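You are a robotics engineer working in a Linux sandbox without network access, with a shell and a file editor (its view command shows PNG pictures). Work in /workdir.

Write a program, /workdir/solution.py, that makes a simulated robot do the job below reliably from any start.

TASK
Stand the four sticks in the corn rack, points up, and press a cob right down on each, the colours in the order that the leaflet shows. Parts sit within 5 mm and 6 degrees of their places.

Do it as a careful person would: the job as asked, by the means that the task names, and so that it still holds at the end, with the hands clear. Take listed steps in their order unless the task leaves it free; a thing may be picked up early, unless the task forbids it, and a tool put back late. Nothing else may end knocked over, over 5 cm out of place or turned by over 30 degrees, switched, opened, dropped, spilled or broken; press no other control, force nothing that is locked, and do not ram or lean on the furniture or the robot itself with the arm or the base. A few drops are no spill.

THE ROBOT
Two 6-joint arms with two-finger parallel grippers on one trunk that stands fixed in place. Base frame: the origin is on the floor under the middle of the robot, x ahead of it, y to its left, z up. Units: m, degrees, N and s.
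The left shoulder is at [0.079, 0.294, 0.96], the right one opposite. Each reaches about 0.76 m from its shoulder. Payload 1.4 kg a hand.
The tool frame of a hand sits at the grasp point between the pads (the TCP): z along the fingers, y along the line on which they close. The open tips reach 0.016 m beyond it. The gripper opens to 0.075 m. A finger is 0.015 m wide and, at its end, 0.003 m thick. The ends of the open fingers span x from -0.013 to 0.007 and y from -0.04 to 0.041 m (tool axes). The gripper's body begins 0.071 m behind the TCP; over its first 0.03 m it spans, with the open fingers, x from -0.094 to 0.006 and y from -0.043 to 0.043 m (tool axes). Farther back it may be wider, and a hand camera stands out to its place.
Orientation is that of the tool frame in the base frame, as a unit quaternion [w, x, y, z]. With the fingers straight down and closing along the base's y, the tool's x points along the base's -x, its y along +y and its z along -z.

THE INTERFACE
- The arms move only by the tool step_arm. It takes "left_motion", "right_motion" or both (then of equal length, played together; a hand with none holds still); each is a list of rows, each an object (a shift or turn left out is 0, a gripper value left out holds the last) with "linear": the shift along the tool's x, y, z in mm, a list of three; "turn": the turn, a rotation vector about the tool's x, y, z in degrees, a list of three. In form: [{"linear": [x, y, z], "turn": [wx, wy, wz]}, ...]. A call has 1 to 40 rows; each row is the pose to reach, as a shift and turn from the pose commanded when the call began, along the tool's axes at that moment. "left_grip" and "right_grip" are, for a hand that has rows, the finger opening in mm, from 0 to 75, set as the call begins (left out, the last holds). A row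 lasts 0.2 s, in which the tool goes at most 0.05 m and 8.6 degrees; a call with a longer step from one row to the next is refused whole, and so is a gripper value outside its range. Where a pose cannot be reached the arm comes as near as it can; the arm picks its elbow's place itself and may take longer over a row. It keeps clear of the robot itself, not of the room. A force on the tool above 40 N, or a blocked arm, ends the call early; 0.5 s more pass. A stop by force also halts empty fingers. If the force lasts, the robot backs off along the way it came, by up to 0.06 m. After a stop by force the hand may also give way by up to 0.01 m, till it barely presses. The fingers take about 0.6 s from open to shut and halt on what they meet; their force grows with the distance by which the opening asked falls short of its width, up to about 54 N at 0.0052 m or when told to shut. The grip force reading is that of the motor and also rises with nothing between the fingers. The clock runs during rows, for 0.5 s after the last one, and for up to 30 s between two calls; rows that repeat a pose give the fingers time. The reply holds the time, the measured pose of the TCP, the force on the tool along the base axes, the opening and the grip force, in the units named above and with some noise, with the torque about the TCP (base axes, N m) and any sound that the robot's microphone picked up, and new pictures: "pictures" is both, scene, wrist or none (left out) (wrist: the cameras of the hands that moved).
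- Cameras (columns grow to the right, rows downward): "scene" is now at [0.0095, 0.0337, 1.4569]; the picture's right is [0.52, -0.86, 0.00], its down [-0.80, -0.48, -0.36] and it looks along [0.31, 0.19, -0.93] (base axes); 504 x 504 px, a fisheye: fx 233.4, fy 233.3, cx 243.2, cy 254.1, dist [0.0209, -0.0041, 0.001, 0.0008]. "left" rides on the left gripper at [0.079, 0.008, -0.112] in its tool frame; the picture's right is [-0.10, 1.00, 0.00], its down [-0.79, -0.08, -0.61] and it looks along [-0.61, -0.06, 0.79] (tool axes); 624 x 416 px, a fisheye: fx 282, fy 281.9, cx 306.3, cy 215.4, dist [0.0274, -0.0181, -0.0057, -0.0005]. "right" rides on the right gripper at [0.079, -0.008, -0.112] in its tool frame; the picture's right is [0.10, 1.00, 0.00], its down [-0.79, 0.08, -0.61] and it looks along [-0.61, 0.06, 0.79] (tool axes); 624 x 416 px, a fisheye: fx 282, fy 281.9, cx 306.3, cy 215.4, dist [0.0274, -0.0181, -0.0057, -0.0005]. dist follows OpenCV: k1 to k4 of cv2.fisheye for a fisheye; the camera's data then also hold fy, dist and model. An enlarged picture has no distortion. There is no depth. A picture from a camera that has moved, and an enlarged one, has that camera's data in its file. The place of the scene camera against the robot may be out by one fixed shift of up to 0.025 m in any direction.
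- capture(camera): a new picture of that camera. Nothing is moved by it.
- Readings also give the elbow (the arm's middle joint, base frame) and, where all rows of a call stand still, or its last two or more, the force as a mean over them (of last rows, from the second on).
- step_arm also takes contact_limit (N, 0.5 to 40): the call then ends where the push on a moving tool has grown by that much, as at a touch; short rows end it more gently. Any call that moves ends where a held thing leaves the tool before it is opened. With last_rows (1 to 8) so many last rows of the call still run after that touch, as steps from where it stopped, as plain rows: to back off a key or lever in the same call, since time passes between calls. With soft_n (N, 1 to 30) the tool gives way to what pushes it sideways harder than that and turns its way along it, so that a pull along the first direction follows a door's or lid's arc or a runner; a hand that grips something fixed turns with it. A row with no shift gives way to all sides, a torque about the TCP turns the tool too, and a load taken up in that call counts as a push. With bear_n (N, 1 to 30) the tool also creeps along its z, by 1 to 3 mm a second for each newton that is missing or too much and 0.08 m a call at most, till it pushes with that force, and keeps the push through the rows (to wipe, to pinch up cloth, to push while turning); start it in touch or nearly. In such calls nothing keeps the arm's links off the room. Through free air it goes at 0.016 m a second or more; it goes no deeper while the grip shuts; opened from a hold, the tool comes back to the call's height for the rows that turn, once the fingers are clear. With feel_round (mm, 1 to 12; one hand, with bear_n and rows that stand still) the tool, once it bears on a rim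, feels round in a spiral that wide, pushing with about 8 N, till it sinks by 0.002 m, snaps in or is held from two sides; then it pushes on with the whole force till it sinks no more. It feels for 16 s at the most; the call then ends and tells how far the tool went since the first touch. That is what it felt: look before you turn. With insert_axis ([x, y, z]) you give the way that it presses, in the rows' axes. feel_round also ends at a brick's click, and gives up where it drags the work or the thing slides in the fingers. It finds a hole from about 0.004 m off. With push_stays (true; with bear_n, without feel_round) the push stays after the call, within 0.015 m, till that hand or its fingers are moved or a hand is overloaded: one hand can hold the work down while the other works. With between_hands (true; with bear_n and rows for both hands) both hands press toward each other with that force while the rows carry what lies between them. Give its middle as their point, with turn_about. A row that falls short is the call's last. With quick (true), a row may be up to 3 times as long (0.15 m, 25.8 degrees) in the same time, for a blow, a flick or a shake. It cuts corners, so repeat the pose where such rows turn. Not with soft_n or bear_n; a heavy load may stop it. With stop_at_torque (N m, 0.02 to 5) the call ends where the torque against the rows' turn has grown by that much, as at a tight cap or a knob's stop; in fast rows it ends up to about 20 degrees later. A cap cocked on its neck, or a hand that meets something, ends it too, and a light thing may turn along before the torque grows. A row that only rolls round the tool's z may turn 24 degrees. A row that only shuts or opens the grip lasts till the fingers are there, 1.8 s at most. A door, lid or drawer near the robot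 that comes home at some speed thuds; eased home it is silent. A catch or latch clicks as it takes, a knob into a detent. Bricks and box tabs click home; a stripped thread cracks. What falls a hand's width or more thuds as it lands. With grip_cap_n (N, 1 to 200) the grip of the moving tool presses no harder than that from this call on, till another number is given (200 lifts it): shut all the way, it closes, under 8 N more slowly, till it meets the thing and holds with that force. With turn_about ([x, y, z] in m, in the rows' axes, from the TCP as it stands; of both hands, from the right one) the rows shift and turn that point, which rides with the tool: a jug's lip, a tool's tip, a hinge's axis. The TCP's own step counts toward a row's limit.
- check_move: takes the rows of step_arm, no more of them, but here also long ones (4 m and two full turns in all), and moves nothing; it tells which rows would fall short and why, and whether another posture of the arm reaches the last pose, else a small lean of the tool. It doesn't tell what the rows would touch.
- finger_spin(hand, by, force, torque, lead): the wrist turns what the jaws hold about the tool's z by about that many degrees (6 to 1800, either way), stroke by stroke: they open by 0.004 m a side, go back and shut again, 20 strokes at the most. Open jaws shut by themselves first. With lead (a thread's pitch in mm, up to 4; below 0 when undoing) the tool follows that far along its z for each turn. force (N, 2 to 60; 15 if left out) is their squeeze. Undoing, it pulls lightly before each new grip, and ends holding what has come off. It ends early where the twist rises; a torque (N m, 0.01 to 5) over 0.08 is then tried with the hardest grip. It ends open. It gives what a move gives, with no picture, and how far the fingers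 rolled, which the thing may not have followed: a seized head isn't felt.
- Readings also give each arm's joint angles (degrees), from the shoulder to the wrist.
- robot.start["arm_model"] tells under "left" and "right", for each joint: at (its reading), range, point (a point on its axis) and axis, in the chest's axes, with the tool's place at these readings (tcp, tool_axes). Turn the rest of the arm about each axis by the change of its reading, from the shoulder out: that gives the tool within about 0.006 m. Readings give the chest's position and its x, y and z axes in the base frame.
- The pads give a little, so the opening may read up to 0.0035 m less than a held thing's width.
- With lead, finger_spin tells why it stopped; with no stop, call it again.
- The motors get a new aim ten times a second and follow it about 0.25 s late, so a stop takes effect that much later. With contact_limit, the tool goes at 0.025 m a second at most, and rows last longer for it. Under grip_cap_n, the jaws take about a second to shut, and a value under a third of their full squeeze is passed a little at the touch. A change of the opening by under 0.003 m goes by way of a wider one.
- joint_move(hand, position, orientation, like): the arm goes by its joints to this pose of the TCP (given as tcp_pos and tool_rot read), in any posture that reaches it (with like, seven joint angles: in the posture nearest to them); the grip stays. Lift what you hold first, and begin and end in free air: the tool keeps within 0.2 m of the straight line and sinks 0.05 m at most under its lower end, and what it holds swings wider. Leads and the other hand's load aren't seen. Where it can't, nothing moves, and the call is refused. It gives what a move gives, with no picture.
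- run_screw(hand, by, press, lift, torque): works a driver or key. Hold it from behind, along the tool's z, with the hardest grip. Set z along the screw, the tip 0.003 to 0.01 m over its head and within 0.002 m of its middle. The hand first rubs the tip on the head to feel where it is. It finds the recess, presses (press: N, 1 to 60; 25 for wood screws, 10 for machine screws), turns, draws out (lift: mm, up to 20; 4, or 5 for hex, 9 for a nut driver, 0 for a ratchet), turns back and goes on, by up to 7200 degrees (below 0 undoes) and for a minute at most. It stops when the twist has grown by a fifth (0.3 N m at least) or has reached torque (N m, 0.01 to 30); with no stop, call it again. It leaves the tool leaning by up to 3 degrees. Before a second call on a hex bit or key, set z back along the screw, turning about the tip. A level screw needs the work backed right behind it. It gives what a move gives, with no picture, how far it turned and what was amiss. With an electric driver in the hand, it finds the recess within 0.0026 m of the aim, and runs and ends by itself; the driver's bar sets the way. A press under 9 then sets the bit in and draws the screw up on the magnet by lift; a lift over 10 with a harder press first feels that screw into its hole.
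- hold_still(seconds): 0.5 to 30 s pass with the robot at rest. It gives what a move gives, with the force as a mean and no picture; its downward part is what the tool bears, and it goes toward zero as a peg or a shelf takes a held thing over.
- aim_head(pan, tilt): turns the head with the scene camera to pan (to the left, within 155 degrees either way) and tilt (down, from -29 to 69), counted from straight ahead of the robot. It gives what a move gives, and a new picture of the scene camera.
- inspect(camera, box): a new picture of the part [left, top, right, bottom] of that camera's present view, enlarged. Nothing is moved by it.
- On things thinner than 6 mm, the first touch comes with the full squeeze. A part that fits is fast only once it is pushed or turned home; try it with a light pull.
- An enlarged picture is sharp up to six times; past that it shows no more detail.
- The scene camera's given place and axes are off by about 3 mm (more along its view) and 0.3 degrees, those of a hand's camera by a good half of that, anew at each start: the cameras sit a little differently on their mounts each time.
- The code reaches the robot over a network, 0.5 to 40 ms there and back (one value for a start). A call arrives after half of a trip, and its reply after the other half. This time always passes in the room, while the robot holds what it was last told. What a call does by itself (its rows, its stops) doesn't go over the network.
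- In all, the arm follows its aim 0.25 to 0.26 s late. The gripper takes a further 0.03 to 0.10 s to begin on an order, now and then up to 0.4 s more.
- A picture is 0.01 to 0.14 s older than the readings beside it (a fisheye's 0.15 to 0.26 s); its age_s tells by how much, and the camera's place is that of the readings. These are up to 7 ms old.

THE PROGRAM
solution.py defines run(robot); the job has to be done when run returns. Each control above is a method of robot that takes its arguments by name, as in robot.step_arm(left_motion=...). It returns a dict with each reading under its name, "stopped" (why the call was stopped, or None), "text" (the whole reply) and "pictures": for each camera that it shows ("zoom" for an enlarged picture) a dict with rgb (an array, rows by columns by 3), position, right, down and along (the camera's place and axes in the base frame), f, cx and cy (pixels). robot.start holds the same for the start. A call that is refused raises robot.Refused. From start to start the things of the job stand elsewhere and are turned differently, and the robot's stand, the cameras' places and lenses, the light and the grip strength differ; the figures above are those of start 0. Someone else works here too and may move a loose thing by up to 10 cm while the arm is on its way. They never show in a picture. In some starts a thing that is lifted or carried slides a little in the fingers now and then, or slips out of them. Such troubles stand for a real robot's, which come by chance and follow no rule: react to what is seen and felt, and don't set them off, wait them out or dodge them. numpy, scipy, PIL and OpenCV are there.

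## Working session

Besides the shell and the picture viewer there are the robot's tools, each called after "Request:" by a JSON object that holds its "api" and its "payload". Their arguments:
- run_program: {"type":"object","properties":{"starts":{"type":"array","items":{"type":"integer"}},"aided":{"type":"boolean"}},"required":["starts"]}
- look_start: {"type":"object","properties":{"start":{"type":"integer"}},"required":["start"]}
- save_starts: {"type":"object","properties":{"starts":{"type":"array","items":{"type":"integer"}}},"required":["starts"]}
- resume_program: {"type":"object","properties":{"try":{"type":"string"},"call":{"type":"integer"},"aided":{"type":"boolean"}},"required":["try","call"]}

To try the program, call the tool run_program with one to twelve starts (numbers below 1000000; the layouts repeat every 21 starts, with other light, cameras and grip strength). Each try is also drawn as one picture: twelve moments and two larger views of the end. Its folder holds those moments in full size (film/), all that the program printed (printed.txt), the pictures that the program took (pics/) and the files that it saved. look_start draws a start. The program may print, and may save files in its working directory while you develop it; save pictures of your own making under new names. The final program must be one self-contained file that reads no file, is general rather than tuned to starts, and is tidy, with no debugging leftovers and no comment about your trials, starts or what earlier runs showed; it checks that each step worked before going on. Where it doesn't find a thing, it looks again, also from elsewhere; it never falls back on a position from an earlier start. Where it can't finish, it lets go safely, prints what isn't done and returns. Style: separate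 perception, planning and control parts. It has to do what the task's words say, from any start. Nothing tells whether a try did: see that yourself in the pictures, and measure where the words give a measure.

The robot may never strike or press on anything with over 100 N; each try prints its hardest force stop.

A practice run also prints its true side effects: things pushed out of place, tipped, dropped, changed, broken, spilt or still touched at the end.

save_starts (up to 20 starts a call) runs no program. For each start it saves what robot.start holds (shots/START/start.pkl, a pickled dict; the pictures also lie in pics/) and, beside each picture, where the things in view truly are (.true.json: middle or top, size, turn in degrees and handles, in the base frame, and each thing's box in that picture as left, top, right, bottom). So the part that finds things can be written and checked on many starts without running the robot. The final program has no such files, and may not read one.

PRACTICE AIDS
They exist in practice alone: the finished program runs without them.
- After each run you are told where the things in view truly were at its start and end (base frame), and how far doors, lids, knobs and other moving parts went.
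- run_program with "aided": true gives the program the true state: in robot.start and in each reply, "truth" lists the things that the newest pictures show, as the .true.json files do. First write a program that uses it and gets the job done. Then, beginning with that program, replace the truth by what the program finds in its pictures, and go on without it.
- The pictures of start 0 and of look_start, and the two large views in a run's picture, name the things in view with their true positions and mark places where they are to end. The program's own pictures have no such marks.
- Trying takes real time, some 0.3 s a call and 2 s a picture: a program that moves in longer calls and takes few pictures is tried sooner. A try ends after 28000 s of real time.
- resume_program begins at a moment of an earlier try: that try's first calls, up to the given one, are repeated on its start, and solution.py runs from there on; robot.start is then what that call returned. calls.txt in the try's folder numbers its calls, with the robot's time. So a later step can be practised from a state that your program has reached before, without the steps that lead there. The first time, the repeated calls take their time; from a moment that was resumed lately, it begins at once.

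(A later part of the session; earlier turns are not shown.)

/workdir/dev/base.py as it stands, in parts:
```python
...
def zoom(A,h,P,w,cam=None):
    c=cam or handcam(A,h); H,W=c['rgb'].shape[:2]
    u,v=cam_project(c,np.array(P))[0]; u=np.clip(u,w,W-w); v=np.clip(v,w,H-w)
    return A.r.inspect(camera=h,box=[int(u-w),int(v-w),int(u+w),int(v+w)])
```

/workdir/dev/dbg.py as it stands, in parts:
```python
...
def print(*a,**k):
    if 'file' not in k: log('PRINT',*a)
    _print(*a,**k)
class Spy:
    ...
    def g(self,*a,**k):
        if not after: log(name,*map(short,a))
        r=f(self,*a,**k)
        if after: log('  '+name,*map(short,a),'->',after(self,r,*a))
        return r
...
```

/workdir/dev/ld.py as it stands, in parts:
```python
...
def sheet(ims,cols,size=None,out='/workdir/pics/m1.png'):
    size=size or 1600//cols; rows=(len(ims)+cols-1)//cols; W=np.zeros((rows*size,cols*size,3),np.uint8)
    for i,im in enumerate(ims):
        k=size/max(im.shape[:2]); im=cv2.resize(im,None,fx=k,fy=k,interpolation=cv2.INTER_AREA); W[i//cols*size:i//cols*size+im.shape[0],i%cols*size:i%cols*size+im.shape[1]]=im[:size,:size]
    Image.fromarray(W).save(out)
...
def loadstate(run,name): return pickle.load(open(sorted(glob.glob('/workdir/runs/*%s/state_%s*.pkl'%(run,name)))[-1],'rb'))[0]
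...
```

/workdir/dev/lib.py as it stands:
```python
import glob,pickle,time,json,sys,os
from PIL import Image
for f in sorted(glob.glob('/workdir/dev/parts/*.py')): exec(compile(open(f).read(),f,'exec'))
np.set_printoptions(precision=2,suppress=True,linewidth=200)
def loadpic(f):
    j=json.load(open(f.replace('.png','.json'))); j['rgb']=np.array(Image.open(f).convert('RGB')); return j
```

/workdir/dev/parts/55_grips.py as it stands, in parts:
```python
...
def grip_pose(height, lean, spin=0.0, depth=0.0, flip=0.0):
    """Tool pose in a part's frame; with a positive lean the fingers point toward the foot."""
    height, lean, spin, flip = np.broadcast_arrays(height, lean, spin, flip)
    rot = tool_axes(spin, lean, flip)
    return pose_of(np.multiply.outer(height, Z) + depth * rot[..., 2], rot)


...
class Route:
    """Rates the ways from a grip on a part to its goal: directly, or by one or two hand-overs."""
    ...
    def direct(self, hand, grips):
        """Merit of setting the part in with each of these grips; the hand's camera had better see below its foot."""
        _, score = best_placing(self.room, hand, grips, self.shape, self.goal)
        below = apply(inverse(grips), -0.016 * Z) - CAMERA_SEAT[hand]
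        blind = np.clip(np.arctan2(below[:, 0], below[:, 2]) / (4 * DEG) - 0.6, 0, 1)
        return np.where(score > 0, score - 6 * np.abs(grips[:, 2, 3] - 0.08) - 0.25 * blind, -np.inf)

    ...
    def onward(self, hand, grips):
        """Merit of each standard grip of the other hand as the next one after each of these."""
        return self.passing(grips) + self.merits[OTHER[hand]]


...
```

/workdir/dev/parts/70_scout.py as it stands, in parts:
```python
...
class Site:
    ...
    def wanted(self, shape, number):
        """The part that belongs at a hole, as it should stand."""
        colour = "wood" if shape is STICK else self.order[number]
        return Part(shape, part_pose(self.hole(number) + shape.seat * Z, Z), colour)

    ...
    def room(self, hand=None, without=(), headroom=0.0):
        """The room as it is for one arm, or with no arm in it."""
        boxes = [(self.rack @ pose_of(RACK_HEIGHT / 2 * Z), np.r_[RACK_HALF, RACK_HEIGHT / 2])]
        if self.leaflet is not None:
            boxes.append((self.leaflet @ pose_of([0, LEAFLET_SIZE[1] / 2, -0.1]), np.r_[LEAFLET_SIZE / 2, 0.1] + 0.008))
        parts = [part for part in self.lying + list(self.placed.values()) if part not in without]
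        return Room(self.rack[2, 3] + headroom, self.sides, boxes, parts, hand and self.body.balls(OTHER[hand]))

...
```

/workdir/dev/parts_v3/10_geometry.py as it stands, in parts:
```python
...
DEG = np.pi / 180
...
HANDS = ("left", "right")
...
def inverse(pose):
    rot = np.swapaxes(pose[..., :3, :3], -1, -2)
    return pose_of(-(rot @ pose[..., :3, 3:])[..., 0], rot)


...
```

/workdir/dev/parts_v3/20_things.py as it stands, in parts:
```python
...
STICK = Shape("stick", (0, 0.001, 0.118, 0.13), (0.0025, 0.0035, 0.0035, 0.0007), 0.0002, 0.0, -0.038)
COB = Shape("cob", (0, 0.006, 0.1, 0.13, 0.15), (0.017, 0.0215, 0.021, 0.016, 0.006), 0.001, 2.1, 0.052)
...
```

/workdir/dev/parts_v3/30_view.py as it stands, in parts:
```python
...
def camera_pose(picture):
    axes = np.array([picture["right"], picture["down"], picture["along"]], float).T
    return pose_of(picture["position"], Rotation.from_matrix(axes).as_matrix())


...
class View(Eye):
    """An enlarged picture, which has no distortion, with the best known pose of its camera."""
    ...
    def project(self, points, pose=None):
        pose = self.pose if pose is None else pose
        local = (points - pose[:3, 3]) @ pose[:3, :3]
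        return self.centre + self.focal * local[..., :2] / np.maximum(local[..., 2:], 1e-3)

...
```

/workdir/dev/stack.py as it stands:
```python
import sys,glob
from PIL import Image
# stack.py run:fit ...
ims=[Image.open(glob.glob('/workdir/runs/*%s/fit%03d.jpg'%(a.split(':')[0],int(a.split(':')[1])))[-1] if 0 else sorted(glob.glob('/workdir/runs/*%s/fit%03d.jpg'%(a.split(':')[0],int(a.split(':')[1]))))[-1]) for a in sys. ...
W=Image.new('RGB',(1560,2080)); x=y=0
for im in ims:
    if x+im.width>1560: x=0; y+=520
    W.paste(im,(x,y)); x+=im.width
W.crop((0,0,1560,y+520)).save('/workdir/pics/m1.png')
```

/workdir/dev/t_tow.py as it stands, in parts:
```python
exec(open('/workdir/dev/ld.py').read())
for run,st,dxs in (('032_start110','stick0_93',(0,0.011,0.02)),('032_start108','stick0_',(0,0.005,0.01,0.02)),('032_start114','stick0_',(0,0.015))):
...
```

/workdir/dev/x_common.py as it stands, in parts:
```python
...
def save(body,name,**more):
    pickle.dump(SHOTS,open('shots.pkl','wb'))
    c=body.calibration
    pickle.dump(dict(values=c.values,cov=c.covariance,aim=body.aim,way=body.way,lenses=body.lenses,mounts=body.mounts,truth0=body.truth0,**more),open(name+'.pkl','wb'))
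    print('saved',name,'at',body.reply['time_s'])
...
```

View /workdir/runs/033_start123/film.png

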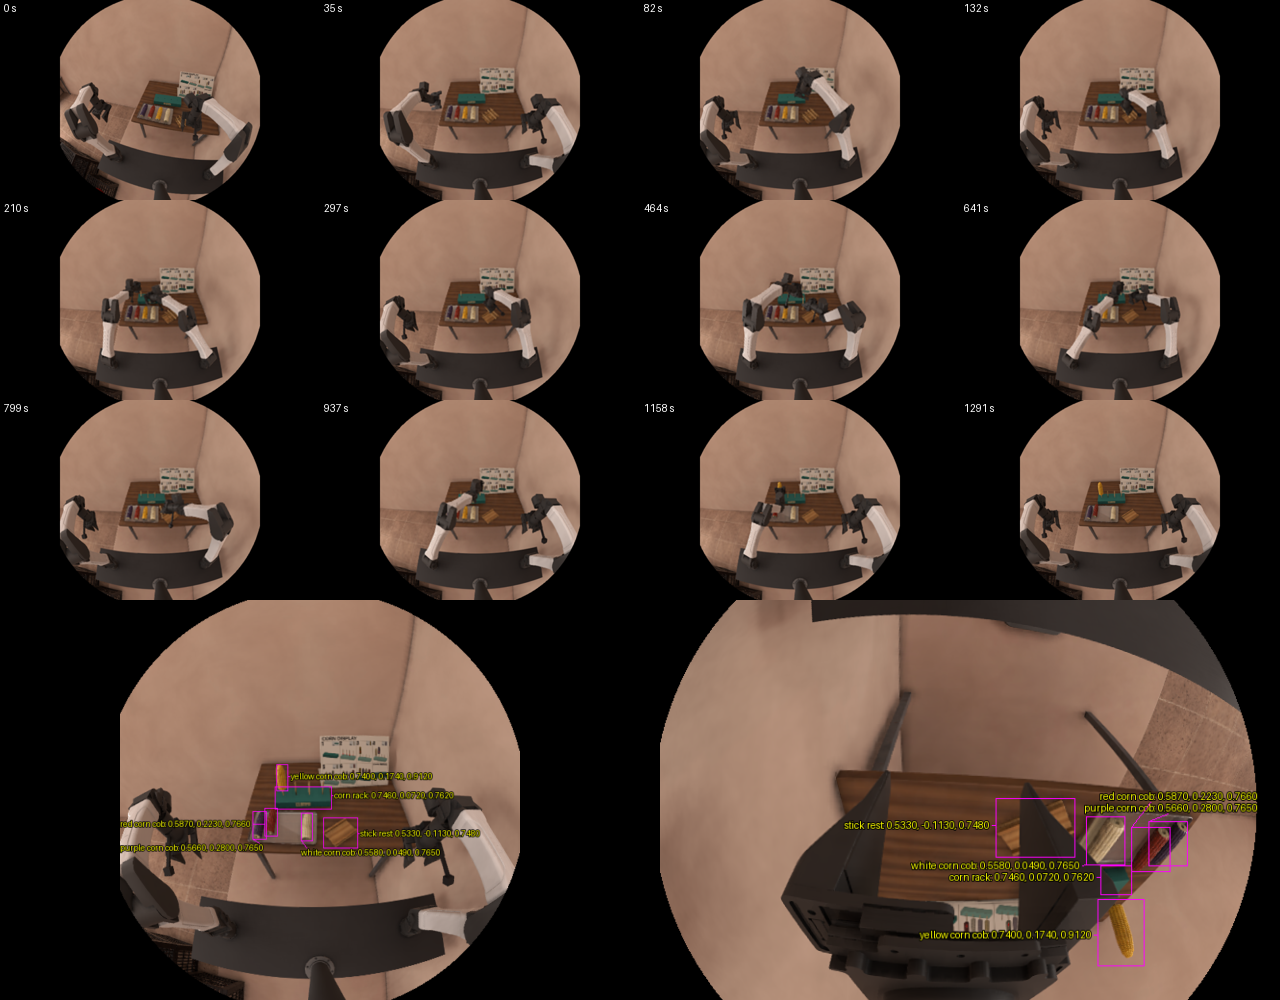

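```bash
cd /workdir/runs/033_start123; ls | head -30; ls pics | head -8; ls pics | wc -l; grep -n "survey" -A1 log.txt | cut -c1-600; sed -n '/supply cob 0/,/supply cob 1/p' log.txt | cut -c1-230; cat ../../dev/ld.py
```

```text
calls.txt
film
film.png
fit001.jpg
fit001.pkl
fit002.jpg
fit002.pkl
fit003.jpg
fit003.pkl
fit004.jpg
fit004.pkl
fit005.jpg
fit005.pkl
fit006.jpg
fit006.pkl
fit007.jpg
fit007.pkl
fit008.jpg
fit008.pkl
fit009.jpg
fit009.pkl
fit010.jpg
fit010.pkl
fit011.jpg
fit011.pkl
fit012.jpg
fit012.pkl
fit013.jpg
fit013.pkl
fit014.jpg
000_left.json
000_left.png
000_right.json
000_right.png
000_scene.json
000_scene.png
007_scene.json
007_scene.png
536
5:93 87s   survey -> rack [740.4  80.3 740.3] yaw -87.1 order ['yellow', 'purple', 'white', 'red'] sides (np.float64(-0.4950000000000001), 0.6) sights s+1 l+4 l+11 l+20 l+22 l+31 l+34 l+39 r+45 r+49 r+55 r+64 r+69 r+79 r+81
6-   [('stick', [565, -146, 756], 36, 0.7), ('yellow cob', [558, 132, 761], -1, 0.9), ('white cob', [551, 54, 770], -1, 0.46), ('stick', [546, -119, 755], 36, 0.72), ('stick', [505, -64, 755], 36, 0.71), ('stick', [524, -91, 757], 36, 0.62), ('purple cob', [561, 286, 763], -1, 0.63), ('red cob', [558, 209, 764], -1, 0.72)]
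941 1090s supply cob 0 real 2556s
942 1090s   find yellow -> [[558, 133, 762]]
948 1102s     fit071 ls m1.78 yellow cob 0.99/240 0.95/175 [-4.7 -1.2 -3.6  0.1 -0.3] views [2.7 0.7 0.7] [0.5 0.3 0.1]
948 1102s     fit072 ls m1.33 yellow cob 0.91/240 0.78/134 [ 13.1   2.5   3.2   1.4 -12.8] views [3.2 1.2 0.8] [0.6 0.5 0. ]
948 1102s   look_again yellow cob left -> 8.4 at [553.8 129.1 767.4] rise 0
948 1102s pick left yellow cob .
957 1114s   approach left [-1.2  0.3  1.4] [ 2.1 -0.6  0.9] [0.2 0.2 0.2]
959 1116s   reach left . -> [0.5 1.2 0.4] F [-6.2  3.6  0.8]
960 1118s   close_on left yellow cob -> 0.0434
966 1121s     fit073 l m0.83 yellow cob 0.99/193 [ 0.7  0.   0.7  0.2 -0. ] views
966 1121s set_in left 0 yellow cob .
976 1134s     fit074 lrs m2.65 stick 0.00/0 0.57/163 0.00/0 [-0.1  0.1 -0.  -0.  -0. ] yellow cob 0.98/193 0.85/132 1.00/86 [ 0.4 -0.4 -1.8  0.1  0.3] views [ 1.3 -1.8  1. ] [ 0.   1.  -1.2] [ 1.7 -0.3  0.3]
976 1134s   take_aim left 0 . . False -> offset [ 1.7  1.5 18.7] tilt 0.2 doubt 3.01 grip [-1.1  0.2 77.4] truth [0.745, 0.178, 0.97] tilt 0
978 1140s   approach left [ 0.3 -0.7  2.8]
983 1143s     fit075 lrs m3.46 stick 1.00/39 0.57/163 0.00/0 [-0.2  0.2 -0.1  0.1 -0. ] yellow cob 0.99/193 0.90/135 1.00/85 [ 0.4  0.2  0.1  0.1 -0.1] views [ 1.5 -0.8  2.4] [ 0.2  1.3 -1.1] [ 2.  -0.4  0.3]
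983 1143s   take_aim left 0 . . False -> offset [-0.   1.1  8.7] tilt 0.1 doubt 0.97 grip [-1.3  0.2 77.3] truth [0.743, 0.178, 0.96] tilt 0
985 1150s   dip left . . -> [0.2 1.1 0.1]
987 1152s   feed left [  0.  -0. -12.] short [0.7 0.2 2.3] F [-4.4  1.6 -0.3] [ -1.    1.1 -14.2]
987 1152s   enter left . -> True
989 1154s   feed left [ -0.3  -0.6 -25.8] short [-0.2 -0.1 -2.8] F [-3.9  2.7  1.2] 
991 1154s   STOPPED: stopped in row 16 (left hand): the arm was blocked; the commanded pose is now the measured one
991 1154s   SOUND: ['heard: snap']
993 1159s   push left . . -> [731.7 183.  912.7]
993 1159s   press left -> True
1000 1170s   take_stock . -> rack [740.4  80.3] -87.1 stick1 [0.1 0.4 0.1] stick2 [-0.1  0.2 -0.1] stick3 [-0.  -0.2 -0.1] cob0 [-1.7 -2.   1. ]
1000 1170s supply cob 1 real 2720s
exec(open('/workdir/dev/lib.py').read())
import types,copyreg
_s=open('/workdir/dev/dbg.py').read(); exec(_s[_s.index('def draw_pts'):_s.index('_Fit=Fit')])
def sheet(ims,cols,size=None,out='/workdir/pics/m1.png'):
    size=size or 1600//cols; rows=(len(ims)+cols-1)//cols; W=np.zeros((rows*size,cols*size,3),np.uint8)
    for i,im in enumerate(ims):
        k=size/max(im.shape[:2]); im=cv2.resize(im,None,fx=k,fy=k,interpolation=cv2.INTER_AREA); W[i//cols*size:i//cols*size+im.shape[0],i%cols*size:i%cols*size+im.shape[1]]=im[:size,:size]
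    Image.fromarray(W).save(out)
_m=sys.modules['sol']=types.ModuleType('sol')
def _shape(n): return STICK if n=='stick' else COB
for _c in [c for c in list(globals().values()) if isinstance(c,type)]+[_shape]: setattr(_m,_c.__name__,_c)
def loadfit(run,n):
    views,guesses,anchors,arms,room=pickle.load(open(sorted(glob.glob('/workdir/runs/*%s/fit%03d.pkl'%(run,n)))[-1],'rb'))
    anchors={views[k] if isinstance(k,int) else k:v for k,v in (anchors or {}).items()}
    def hidden(view,part,pts):
        r=replace(room,parts=[p for p in room.parts if np.linalg.norm(p.middle-part.middle)>0.03])
        return np.any([r.hides(view.eye,pts)]+[hidden_by_balls(view.eye,pts,*arm_balls(h,*arms[h])) for h in HANDS],0)
    return views,guesses,hidden,anchors
def loadstate(run,name): return pickle.load(open(sorted(glob.glob('/workdir/runs/*%s/state_%s*.pkl'%(run,name)))[-1],'rb'))[0]
def loadview(run,n,job):
    pic=loadpic(sorted(glob.glob('/workdir/runs/*%s/pics/%03d_zoom.png'%(run,n)))[-1])
    if pic['position'][2]>1.35: return job.body.place(View('scene',pic,None))
    return lambda hand: job.body.place(View(hand,pic,solve_joints(hand,camera_pose(pic)@inverse(job.body.mounts[hand]))))
def picof(run,call):
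    d=sorted(glob.glob('/workdir/runs/*%s'%run))[-1]
    calls=[int(l.split()[0]) for l in open(d+'/calls.txt') if 'inspect' in l]
    pics=sorted(int(os.path.basename(f).split('_')[0]) for f in glob.glob(d+'/pics/*zoom.png'))
    assert len(calls)==len(pics),(len(calls),len(pics)); return pics[calls.index(call)]
```

```bash
cd /workdir/dev; cat > track.py <<'EOF'
# track.py run x y [n]: crops of scene zooms that show the table point, over time
exec(open('/workdir/dev/ld.py').read())
d=sorted(glob.glob('/workdir/runs/*%s'%sys.argv[1]))[-1]; P=np.array([float(sys.argv[2]),float(sys.argv[3]),0.765])
lo,hi=(int(sys.argv[4]),int(sys.argv[5])) if len(sys.argv)>5 else (0,9999)
calls=[int(l.split()[0]) for l in open(d+'/calls.txt') if 'inspect' in l]
fs=sorted(glob.glob(d+'/pics/*zoom.png'),key=lambda f:int(os.path.basename(f).split('_')[0])); ims=[]
for c,f in zip(calls,fs):
    if not lo<=c<=hi: continue
    pic=loadpic(f)
    if pic['position'][2]<1.35: continue
    v=View('scene',pic,None); v.pose=camera_pose(pic); px=v.project(P); r=int(0.13*pic['f']/np.linalg.norm(P-v.eye)); h,w=pic['rgb'].shape[:2]
    if not(r*0.3<px[0]<w-r*0.3 and r*0.3<px[1]<h-r*0.3): continue
    im=cv2.getRectSubPix(np.ascontiguousarray(pic['rgb'][...,:3]).astype(np.uint8),(2*r,2*r),tuple(map(float,px))); im=cv2.resize(im,(200,200)); cv2.putText(im,str(c),(3,18),0,0.6,(255,255,0),2); ims.append(im)
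print(len(ims)); step=max(1,-(-len(ims)//32)); sheet(ims[::step],8,200)
EOF
python3 track.py 033_start123 0.57 0.22 0 1010
```

```text
14
```

View /workdir/pics/m1.png

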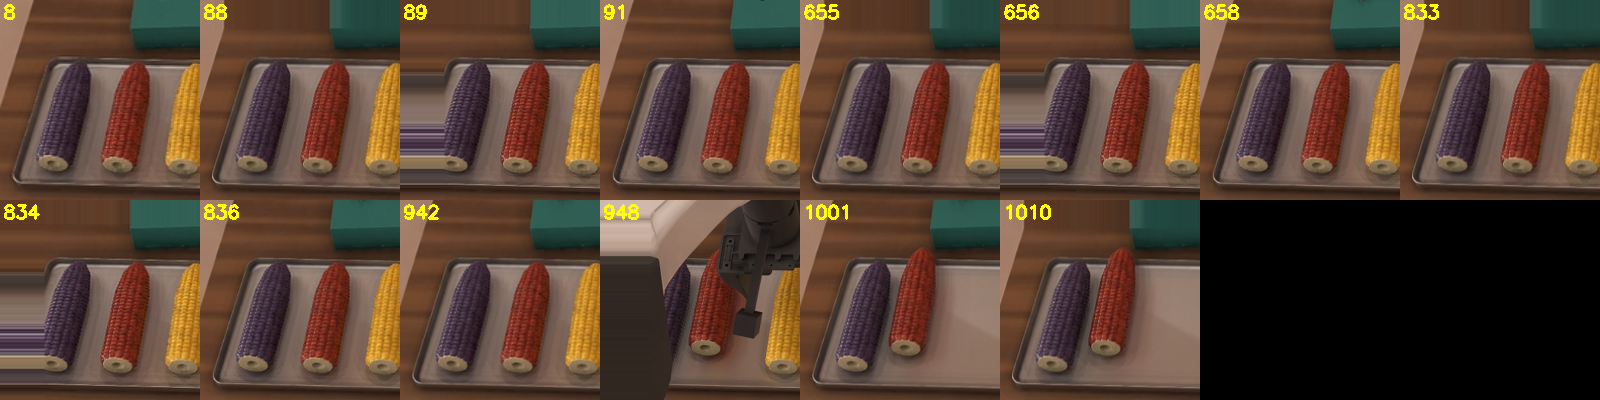

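```bash
cd /workdir/dev; cat parts/50_room.py | sed -n 1,150p
```

```text
# ======================================================================================
# Planning: free space and paths
# ======================================================================================

WIDE_OPEN = 0.075

# Balls (x, y, z, radius) that cover the links, each in its own frame.
LINK_BALLS = [np.array(balls) for balls in (
    [[0, 0, 0.11, 0.045], [0, 0, 0.19, 0.045], [0, 0, 0.264, 0.052]],
    [[x, 0, 0.06, 0.04] for x in (0.06, 0.12, 0.18, 0.245)],
    [[0.037, 0, 0, 0.04], [0.074, 0, 0, 0.042]])]
PALM_BALLS = np.array([[x, y, -0.093, 0.03] for x in (-0.068, -0.02) for y in (-0.022, 0.022)]
                      + [[-0.044, 0, -0.13, 0.04], [0.015, 0, -0.125, 0.022], [0.05, 0, -0.125, 0.02],
                         [0.088, 0, -0.122, 0.022]])
FINGER_BALLS = np.array([[x, y, z, radius] for xs, y, z, radius in (
    ((-0.01, -0.04, -0.068), 0.014, -0.06, 0.017), ((-0.008, -0.03, -0.052), 0.012, -0.042, 0.015),
    ((-0.005, -0.031), 0.007, -0.023, 0.012), ((-0.002, -0.02), 0.003, -0.006, 0.009),
    ((-0.004,), 0.001, 0.008, 0.009)) for x in xs])
HAND_START = sum(len(balls) for balls in LINK_BALLS)
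FINGERS_START = HAND_START + len(PALM_BALLS)
LOAD_START = FINGERS_START + 2 * len(FINGER_BALLS)
TRUNK = ((pose_of([-0.05, 0, 0.45]), np.array([0.17, 0.36, 0.48])),
         (pose_of([-0.03, 0, 1.2]), np.array([0.11, 0.09, 0.35])))


@dataclass
class Load:
    """A part in a hand, with its pose in the tool's frame."""
    part: Part
    seat: np.ndarray


def hand_balls(opening):
    finger = FINGER_BALLS + [0, opening / 2, 0, 0]
    return np.concatenate([PALM_BALLS, finger, finger * [1, -1, 1, 1]])


def carried(pose, balls):
    return apply(pose, balls[:, :3]), balls[:, 3]


def arm_balls(hand, q, opening, load=None):
    """Middles and radii of the balls that cover an arm and what it holds."""
    frames = link_frames(hand, q)
    tool = hand_balls(opening)
    if load:
        shape = load.part.shape
        heights = np.linspace(shape.radius, shape.length - shape.radius / 2, 7)
        tool = np.r_[tool, np.c_[apply(load.seat, np.outer(heights, Z)), shape.radius_at(heights) + 0.001]]
    middles, radii = zip(*map(carried, frames[:3] + frames[-1:], LINK_BALLS + [tool]))
    return np.concatenate(middles, -2), np.concatenate(radii)


def gaps_between(a, b):
    """Gap from each ball of one set to the nearest ball of another."""
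    return (np.linalg.norm(a[0][..., :, None, :] - b[0][..., None, :, :], axis=-1) - b[1]).min(-1) - a[1]


def distance_to_box(points, pose, half):
    beyond = np.abs((points - pose[:3, 3]) @ pose[:3, :3]) - half
    return np.linalg.norm(np.maximum(beyond, 0), axis=-1) + np.minimum(beyond.max(-1), 0)


def distance_to_part(points, part):
    shape = part.shape
    height = np.clip((points - part.pose[:3, 3]) @ part.axis, shape.radius / 2, shape.length - shape.radius / 2)
    return np.linalg.norm(points - part.at(height), axis=-1) - shape.radius_at(height)


def hidden_by_balls(eye, points, middles, radii):
    """Which points have one of the balls between them and the eye."""
    away = np.linalg.norm(middles - eye, axis=1) > radii + 0.025
    rays, offsets = points - eye, middles[away] - eye
    share = np.clip(offsets @ rays.T / np.sum(rays ** 2, 1), 0, 1)
    return (np.linalg.norm(share[..., None] * rays - offsets[:, None], axis=-1) < 0.9 * radii[away, None]).any(0)


@dataclass
class Room:
    """What an arm has to keep clear of."""
    table: float = TABLE_HEIGHT_GUESS
    sides: tuple = (-0.4, 0.5)      # the arms stay between these values of y
    boxes: tuple = ()
    parts: tuple = ()
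    other_arm: tuple = None

    def gaps(self, hand, q, opening, load=None, reaching=False):
        """Gap between each ball of the arm and the nearest obstacle; reaching fingers may touch the table."""
        middles, radii = arm_balls(hand, q, opening, load)
        distance = middles[..., 2] - self.table - CLUTTER_HEIGHT
        if reaching:
            distance[..., FINGERS_START:] += CLUTTER_HEIGHT + 0.012
        distance = np.minimum(distance, np.minimum(middles[..., 1] - self.sides[0], self.sides[1] - middles[..., 1]))
        for box in self.boxes:
            distance = np.minimum(distance, distance_to_box(middles, *box))
        for part in self.parts:
            distance = np.minimum(distance, distance_to_part(middles, part))
        gaps = distance - radii
        gaps[..., :3] = np.maximum(gaps[..., :3], 0.03)     # the upper arm can hardly get out of the way
        if self.other_arm is not None:
            gaps = np.minimum(gaps, gaps_between((middles, radii), self.other_arm))
        far = (middles[..., HAND_START:, :], radii[HAND_START:])
        own = [distance_to_box(far[0], *box) - far[1] for box in TRUNK]
        own.append(gaps_between(far, (middles[..., :5, :], radii[:5])))
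        gaps[..., HAND_START:] = np.minimum(gaps[..., HAND_START:], np.min(own, 0))
        return gaps

    def hides(self, eye, points):
        """Which points lie in or behind the rack or one of the room's cobs."""
        line = points[:, None] + np.linspace(0, 0.6, 16)[:, None] * (eye - points[:, None])
        depths = [distance_to_box(line, *box) for box in self.boxes[:1]]
        depths += [distance_to_part(line, part) for part in self.parts if part.shape is COB]
        return np.any([(depth < 0.001).any(1) for depth in depths] + [np.zeros(len(points), bool)], 0)

    def clearance(self, hand, q, opening, load=None):
        return self.gaps(hand, q, opening, load).min(-1)


def plan_path(room, hand, start, goal, opening, load=None, margin=0.025):
    """Joint waypoints from start to goal that keep clear of the room, or None."""
    random = np.random.default_rng(0)

    def passable(ends, vias):
        """Whether the way from one end to each via is free; near the end it may be as tight as the end."""
        fractions = np.linspace(0, 1, 15)[:, None]
        q = ends + fractions * (vias[:, None] - ends)
        gaps = room.gaps(hand, q, opening, load)
        gone = np.linalg.norm(forward(hand, q)[..., :3, 3] - forward(hand, ends)[:3, 3], axis=-1)
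        wanted = np.minimum(margin, room.gaps(hand, ends, opening, load) - 0.002 + 0.1 * gone[..., None])
        return (gaps >= wanted).all((1, 2))

    def cost(a, b):
        return np.linalg.norm((a - b) * [1, 1, 0.8, 0.5, 0.4, 0.3], axis=-1)

    middle = (start + goal) / 2
    if passable(start, middle[None])[0] and passable(goal, middle[None])[0]:
        return [goal]
    leaving, arriving = [], []
    ends = forward(hand, np.array([start, goal]))
    for spread in (0.15, 0.3, 0.5, 0.8):
        vias = start + random.uniform(0, 1, (400, 1)) * (goal - start) + random.normal(0, spread, (400, 6))
        back, up = random.uniform(0, 0.3 * spread + 0.05, (2, 20, 1, 1))
        vias = np.r_[vias, solve_joints(hand, shifted(ends, up * Z - back * ends[:, :3, 2])).reshape(-1, 6)]
        vias = vias[joint_room(vias) > 3 * DEG]
        vias = vias[room.clearance(hand, vias, opening, load) > margin]
        if not len(vias):
            continue
        out, back = passable(start, vias), passable(goal, vias)
        if (out & back).any():
            vias = vias[out & back]
```

```bash
cd /workdir/dev; cat > t_a.py <<'EOF'
exec(open('/workdir/dev/ld.py').read())
np.set_printoptions(precision=2,suppress=True,linewidth=200)
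job=loadstate('033_start109','cob2_785'); site=job.site; site.calibration.settle=lambda:None
load=job.body.load['left']; g=inverse(load.seat); print('grip',g[:3,3]*1000,'lean',np.arcsin(-g[2,2])/DEG,'x',g[:3,0],'y',g[:3,1])
w=site.wanted(COB,2); route=Route(site.room(without=[site.placed[STICK,2]]),COB,w.pose)
print(route.direct('left',g[None]),route.onward('left',g[None]).max())
leans=np.arange(-48,49,6)
print(leans)
for h in HANDS:
  for ht in (0.045,0.06,0.075,0.09): print(h,ht,route.direct(h,grip_pose(ht,leans*DEG)))
print(route.onward('left',g[None]).reshape(-1))
EOF
python3 t_a.py; python3 stack.py 033_start109:58 033_start109:60 033_start109:64 2>&1 | tail -3
```

```text
grip [-2.61  0.51 54.17] lean -12.091545086782846 x [ 0.21  0.02 -0.98] y [-0.    1.    0.02]
[-inf] -inf
[-48 -42 -36 -30 -24 -18 -12  -6   0   6  12  18  24  30  36  42  48]
left 0.045 [-inf -inf -inf -inf -inf -inf -inf -inf 0.46 0.79 0.79 0.6  0.58 0.43 -inf -inf -inf]
left 0.06 [-inf -inf -inf -inf -inf -inf 0.04 0.68 0.88 0.88 0.88 0.7  0.59 0.4  -inf -inf -inf]
left 0.075 [-inf -inf -inf -inf -inf 0.27 0.54 0.72 0.74 0.78 0.83 0.75 0.67 0.53 -inf -inf -inf]
left 0.09 [ -inf  -inf  -inf  -inf  -inf  0.46  0.66  0.69  0.69  0.69  0.5   0.5   0.47  0.4  -0.03  -inf  -inf]
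right 0.045 [-inf -inf -inf -inf -inf -inf -inf -inf 0.26 -inf -inf -inf -inf -inf -inf -inf -inf]
right 0.06 [-inf -inf -inf -inf -inf -inf 0.04 0.44 0.36 -inf -inf -inf -inf -inf -inf -inf -inf]
right 0.075 [-inf -inf -inf -inf -inf -inf 0.27 0.31 0.17 -inf -inf -inf -inf -inf -inf -inf -inf]
right 0.09 [ -inf  -inf  -inf  -inf  -inf -0.07  0.27  0.26  0.05  -inf  -inf  -inf  -inf  -inf  -inf  -inf  -inf]
[-inf -inf -inf -inf -inf -inf -inf -inf -inf -inf -inf -inf -inf -inf -inf -inf -inf -inf -inf -inf -inf -inf -inf -inf -inf -inf -inf -inf -inf -inf -inf -inf -inf -inf -inf -inf -inf -inf -inf
 -inf -inf -inf -inf -inf -inf -inf]
```

```bash
cd /workdir/dev; cat stack.py; python3 - <<'EOF'
from PIL import Image
ims=[Image.open('/workdir/runs/033_start109/fit%03d.jpg'%n) for n in (58,60,64)]
W=Image.new('RGB',(1560,1040)); W.paste(ims[0],(0,0)); W.paste(ims[1],(0,520)); W.paste(ims[2],(1040,0)); W.save('/workdir/pics/m1.png')
EOF
```

```text
import sys,glob
from PIL import Image
# stack.py run:fit ...
ims=[Image.open(glob.glob('/workdir/runs/*%s/fit%03d.jpg'%(a.split(':')[0],int(a.split(':')[1])))[-1] if 0 else sorted(glob.glob('/workdir/runs/*%s/fit%03d.jpg'%(a.split(':')[0],int(a.split(':')[1]))))[-1]) for a in sys.argv[1:]]
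W=Image.new('RGB',(1560,2080)); x=y=0
for im in ims:
    if x+im.width>1560: x=0; y+=520
    W.paste(im,(x,y)); x+=im.width
W.crop((0,0,1560,y+520)).save('/workdir/pics/m1.png')
```

View /workdir/pics/m1.png

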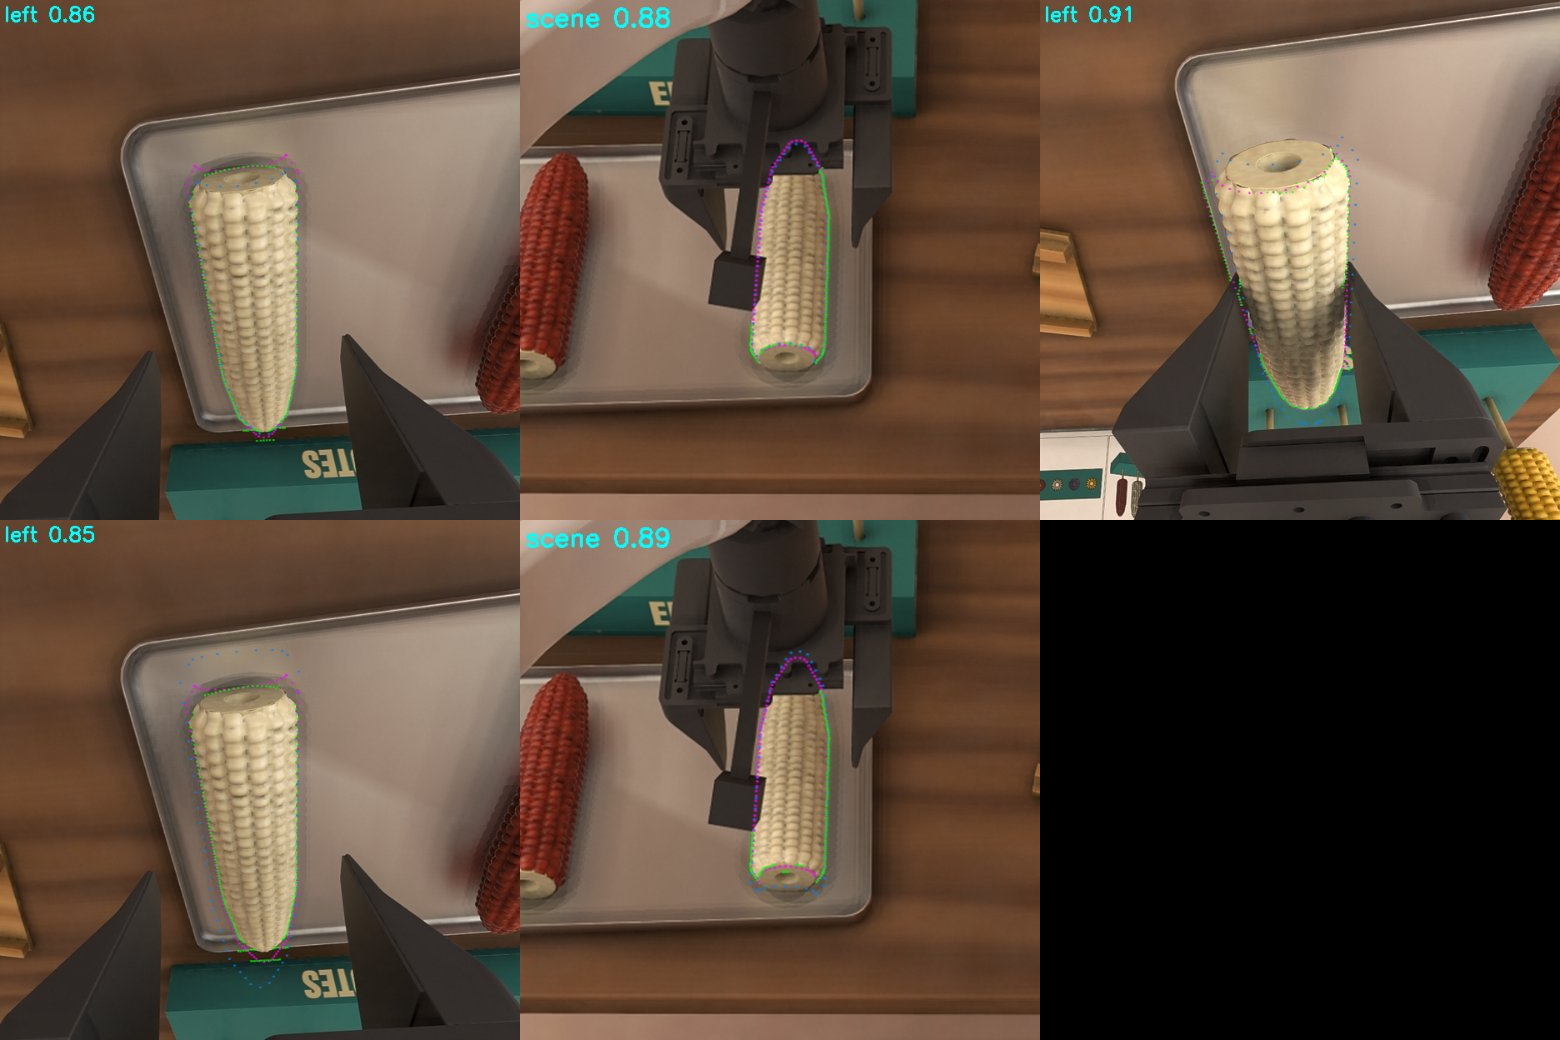

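```bash
cd /workdir/dev; cat parts/40_parts.py
```

```text
# ======================================================================================
# Perception: sticks and cobs
# ======================================================================================

TONE_STEP = np.array([0.08, 0.08, 0.3])     # a clear difference in the two tints and in brightness
VIVID = ("red", "purple")       # nothing else has these tints, so they hardly ever lie on both sides of an outline
NO_SPIN = np.array([1, 1, 1, 1, 1, 0])      # a part looks the same however it is spun


def tones(rgb, blur):
    """Two tints and the brightness, all as logarithms."""
    logs = cv2.GaussianBlur(np.log(rgb + 10), (0, 0), blur)
    return np.stack([logs[..., 0] - logs[..., 1], logs[..., 2] - logs[..., 1], logs.mean(-1)], -1)


def likeness(tone, colour):
    tint = np.array(TINTS[colour])
    return np.exp(-0.5 * np.sum(((tone[..., :2] - tint[:2]) / tint[2:]) ** 2, -1))


def edge_merit(inside, outside, colour):
    """From 0 to 1: how much these tones look like the edge of a thing of that colour."""
    contrast = np.sum(((inside - outside) / TONE_STEP) ** 2, -1)
    alike = likeness(outside, colour)
    within = 0.9 * np.sqrt(alike) if colour in VIVID else 0.5 * alike
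    return likeness(inside, colour) ** 0.4 * contrast / (contrast + 2) * (1 - within)


def edges_merit(image, pixels, outward, colour):
    """The same for pixels of a picture of tones, with the step from each to just outside."""
    limit = np.array(image.shape[1::-1]) - 1
    sides = [np.clip(np.rint(pixels + side * outward), 0, limit).astype(int) for side in (-1, 1)]
    return edge_merit(*(image[side[..., 1], side[..., 0]] for side in sides), colour)


def seek(merit, doubt):
    """Random search for the move of highest merit, among moves with about the given covariance."""
    root, size = np.linalg.cholesky(doubt), len(doubt)
    random = np.random.default_rng(3)
    tries = np.r_[np.zeros((1, size)), random.normal(0, 1.5, (1500, size))]
    for spread in (0.7, 0.45, 0.3, 0.2, 0.12, 0.07, 0.04, 0.0):
        merits = merit(tries @ root.T) - 0.004 * np.sum(tries ** 2, 1)
        best = tries[np.argsort(-merits)[:20]]
        jitter = random.normal(0, spread, (400, size)) * random.uniform(0.3, 1, (400, 1))
        tries = np.r_[best, np.repeat(best, 20, 0) + jitter]
    return root @ best[0], merits.max()


def outline(view, shape, camera, count=240):
    """Points of a shape's outline, as seen by a camera posed in its frame, and their outward normals."""
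    ring = heading(np.linspace(0, 2 * np.pi, 48, endpoint=False))
    rings = np.concatenate([radius * ring + height * Z for height, radius in zip(shape.heights, shape.radii)])
    pixels = view.project(rings, camera)
    hull = cv2.convexHull(pixels.astype(np.float32), returnPoints=False)[:, 0]
    hull = np.append(hull, hull[0])
    run = np.r_[0, np.cumsum(np.linalg.norm(np.diff(rings[hull], axis=0), axis=1))]
    places = np.linspace(0, run[-1], count, endpoint=False)
    points = np.stack([np.interp(places, run, column) for column in rings[hull].T], -1)
    sides = np.diff(pixels[hull], axis=0)[np.searchsorted(run, places, "right") - 1]
    normals = unit(sides[:, ::-1] * [1, -1])
    if shape is COB and camera[2, 3] < 0:       # the cut face is in view, and the colour ends at its near rim
        rim = points[:, 2] < 1e-6
        toward, down = unit(camera[:3, 3] * [1, 1, 0]), unit(np.diff(view.project(np.outer([0.01, 0], Z), camera), axis=0)[0])
        points[rim] -= 2 * np.outer(points[rim] @ toward, toward)
        normals[rim] = 2 * np.outer(normals[rim] @ down, down) - normals[rim]
    return points, normals


def pose_doubt(shift, swivel, pivot):
    """Covariance of a part's pose that may shift, and swivel about a point on its axis."""
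    lever = np.eye(6)
    lever[0, 4], lever[1, 3] = -pivot, pivot
    spread = np.r_[np.broadcast_to(shift, 3), np.broadcast_to(swivel, 2), 1e-3]
    return lever @ np.diag(spread ** 2) @ lever.T


def standing_doubt(shape):
    """Covariance of the pose of a part in the rack, which leans as far as its stick has play."""
    return pose_doubt([0.0007, 0.0007, 0.002], 2 * DEG, STICK.seat / 2 - shape.seat)


def held_doubt(seat, looseness):
    """Covariance of the pose of a part that may have slid and swung between the pads."""
    spread = np.array([0.004, 0.002, 0.004, 1.2 * DEG, 4 * DEG, 1.2 * DEG]) * looseness ** np.array([1, 0.4, 1, 0.4, 1, 0.4])
    moves = slopes(lambda six: difference(seat, nudge(six) @ seat), np.zeros(6)) * spread
    return moves @ moves.T


@dataclass(eq=False)
class Guess:
    """A part to look for, the doubt of its pose, and the hand that carries it, if one does."""
    part: Part
    doubt: np.ndarray
    carrier: str = None


class Silhouette:
    """One part in one view. `visible` tells which of some points in the part's frame are not hidden."""

    END_WEIGHT = {STICK: 2.0, COB: 0.6}

    def __init__(self, view, part, visible):
        self.view, self.part, self.visible = view, part, visible
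        self.scale = view.focal / np.linalg.norm(part.middle - view.eye)        # pixels for a metre
        self.inset = min(0.45 * part.shape.radius, 0.0035) * self.scale
        self.marks, self.exposure, self.support, self.merit = None, 0, 0.0, 0.0

    def at_ends(self, points):
        return (points[:, 2] < 0.0012) | (points[:, 2] > self.part.shape.length - 0.009)

    def trace(self, camera, count):
        points, normals = outline(self.view, self.part.shape, camera, count)
        pixels = self.view.project(points, camera)
        inside = np.all((pixels > 3) & (pixels < np.array(self.view.raw.shape[1::-1]) - 4), 1)
        keep = inside & self.visible(points)
        return points[keep], pixels[keep], normals[keep]

    def search(self, camera, doubt):
        """The camera's pose in the part's frame that lays the outline best on edges of the part's colour."""
        points, _, normals = self.trace(camera, 240)
        if len(points) < 25:
            return camera
        keep = self.at_ends(points) | (np.arange(len(points)) % 3 == 0)
        points, normals = points[keep], normals[keep]
        weights = np.where(self.at_ends(points), self.END_WEIGHT[self.part.shape], 1.0)
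        image = tones(self.view.raw, max(0.45 * self.inset, 0.8))

        def merit(moves):
            pixels = self.view.project(apply(nudge(moves * NO_SPIN), points), camera)
            return edges_merit(image, pixels, self.inset * normals, self.part.colour) @ weights / weights.sum()

        move, self.merit = seek(merit, doubt)
        return inverse(nudge(move * NO_SPIN)) @ camera

    def mark(self, camera, reach):
        """Find the edges within so many insets of the outline."""
        points, pixels, normals = self.trace(camera, 240)
        self.marks, self.exposure, self.support = None, 0, 0.0
        if len(points) < 25:
            return
        self.exposure = len(points)
        blur = max(0.8, self.part.shape.roughness * self.scale)
        reach = max(reach * self.inset, 2.0) + blur
        steps = np.linspace(-reach, reach, 25)
        tone = self.view.sample(pixels[:, None] + steps[:, None] * normals[:, None], tones(self.view.raw, blur))
        inside, outside = tone[:, :4].mean(1), tone[:, -4:].mean(1)
        level = np.sum(tone * ((inside - outside) / TONE_STEP ** 2)[:, None], -1)
        offsets, _ = peaks(level[:, :-2] - level[:, 2:], steps[1:-1])
        merit = np.nan_to_num(edge_merit(inside, outside, self.part.colour))
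        good = np.isfinite(offsets) & (merit > 0.12)
        self.support = good.mean()
        if good.sum() >= 15:
            self.error = 0.4 + self.part.shape.roughness * self.scale
            weights = np.sqrt(merit[good]) / self.error / 2
            self.marks = Marks(points[good], pixels[good] + offsets[good, None] * normals[good], normals[good], weights)

    def residuals(self, camera, swelling):
        """Robust misses of the marks; the whole outline may look swollen or shrunk by a little."""
        misses = (self.marks.misses(self.view, camera) + swelling * 0.6 * self.error) / (1.5 * self.error)
        return np.sign(misses) * np.sqrt(np.log1p(misses ** 2)) * 1.5 * self.error * self.marks.weights

    def agreement(self, camera):
        """The share of the outline that should be seen and is."""
        if self.marks is None:
            return 0.0
        return self.support * np.mean(np.abs(self.marks.misses(self.view, camera)) < 2.5 * self.error)


class Fit:
    """Poses of some parts and of the cameras that see them, fitted together to the parts' outlines.

    `hidden(view, part, points)` tells which points in the room something else hides from a view.
    `anchors` has, for some of the views, marks of points whose place in the room is known.
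    """

    LEAST_SUPPORT = 0.4

    def __init__(self, views, guesses, hidden, anchors=None):
        self.views, self.guesses, self.anchors = views, guesses, anchors or {}
        self.roots = {item: np.linalg.cholesky(item.doubt) for item in guesses + views}
        self.slots = {item: slice(6 * k, 6 * k + 6) for k, item in enumerate(self.roots)}
        self.pairs = list(itertools.product(views, guesses))
        self.state = np.zeros(6 * len(self.roots) + len(self.pairs))       # in standard deviations
        self.covariance = np.eye(len(self.state))
        self.silhouettes = {}
        if self.anchors:
            self.solve()
        for view, guess in self.pairs:
            self.take_in(view, guess, hidden)
        for reach in (0.9, 0.7):
            for pair, silhouette in self.found():
                silhouette.mark(self.camera(*pair), reach)
            self.solve()

    def take_in(self, view, guess, hidden):
        """Seek one part in one view, as far round as the fit so far leaves in doubt."""
        part, start = guess.part, self.camera(view, guess)
        silhouette = Silhouette(view, part, lambda points: ~hidden(view, part, apply(part.pose, points)))
        doubt = self.doubt_of(lambda state: difference(inverse(start), inverse(self.camera(view, guess, state))))
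        doubt += np.diag(np.r_[np.full(3, 0.0005), np.full(3, 0.003)] ** 2)
        silhouette.mark(silhouette.search(start, doubt), 1.0)
        self.silhouettes[view, guess] = silhouette
        if silhouette.marks is not None and silhouette.support > self.LEAST_SUPPORT:
            self.solve(wide=True)
        else:
            silhouette.marks = None

    def found(self):
        return [(pair, silhouette) for pair, silhouette in self.silhouettes.items() if silhouette.marks is not None]

    def moved(self, item, state):
        return nudge(self.roots[item] @ (self.state if state is None else state)[self.slots[item]])

    def view_pose(self, view, state=None):
        return view.pose @ self.moved(view, state)

    def part_pose(self, guess, state=None):
        pose = guess.part.pose @ self.moved(guess, state)
        for view in self.views:
            if view.camera == guess.carrier:
                return self.view_pose(view, state) @ inverse(view.pose) @ pose
        return pose

    def camera(self, view, guess, state=None):
        return inverse(self.part_pose(guess, state)) @ self.view_pose(view, state)

    def frame(self, camera):
        """Takes a fitted pose to where it lies for the arm that carries a camera, going by that arm's readings."""
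        view = next(view for view in self.views if view.camera == camera)
        return view.pose @ inverse(self.view_pose(view))

    def pose(self, camera=None):
        """The fitted pose of the last of the parts, in the room or as one camera's arm has it."""
        pose = self.part_pose(self.guesses[-1])
        return self.frame(camera) @ pose if camera else pose

    def doubt_of(self, function):
        """Covariance of some function of the fitted state."""
        moves = slopes(function, self.state)
        return moves @ self.covariance @ moves.T

    def solve(self, wide=False):
        swellings = 6 * len(self.roots)

        def residuals(state, loose=False):
            rows = [state] + [marks.misses(view, self.view_pose(view, state)) * marks.weights
                              for view, marks in self.anchors.items()]
            for pair, silhouette in self.found():
                camera = self.camera(*pair, state)
                rows.append(silhouette.marks.misses(silhouette.view, camera) * silhouette.marks.weights if loose
                            else silhouette.residuals(camera, state[swellings + self.pairs.index(pair)]))
            return np.concatenate(rows)

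        if wide:
            self.state = least_squares(residuals, self.state, args=(True,), max_nfev=4).x
        result = least_squares(residuals, self.state, max_nfev=8)
        self.state, self.covariance = result.x, np.linalg.inv(result.jac.T @ result.jac)

    def merit(self):
        return sum(silhouette.merit for _, silhouette in self.found())

    def agreement(self, camera=None):
        """How much of the last part's outline is found, of what all cameras, or one of them, should see."""
        seen = [(silhouette.agreement(self.camera(view, guess)), silhouette.exposure)
                for (view, guess), silhouette in self.silhouettes.items()
                if guess is self.guesses[-1] and camera in (None, view.camera)]
        return sum(share * exposure for share, exposure in seen) / max(sum(exposure for _, exposure in seen), 1)
```

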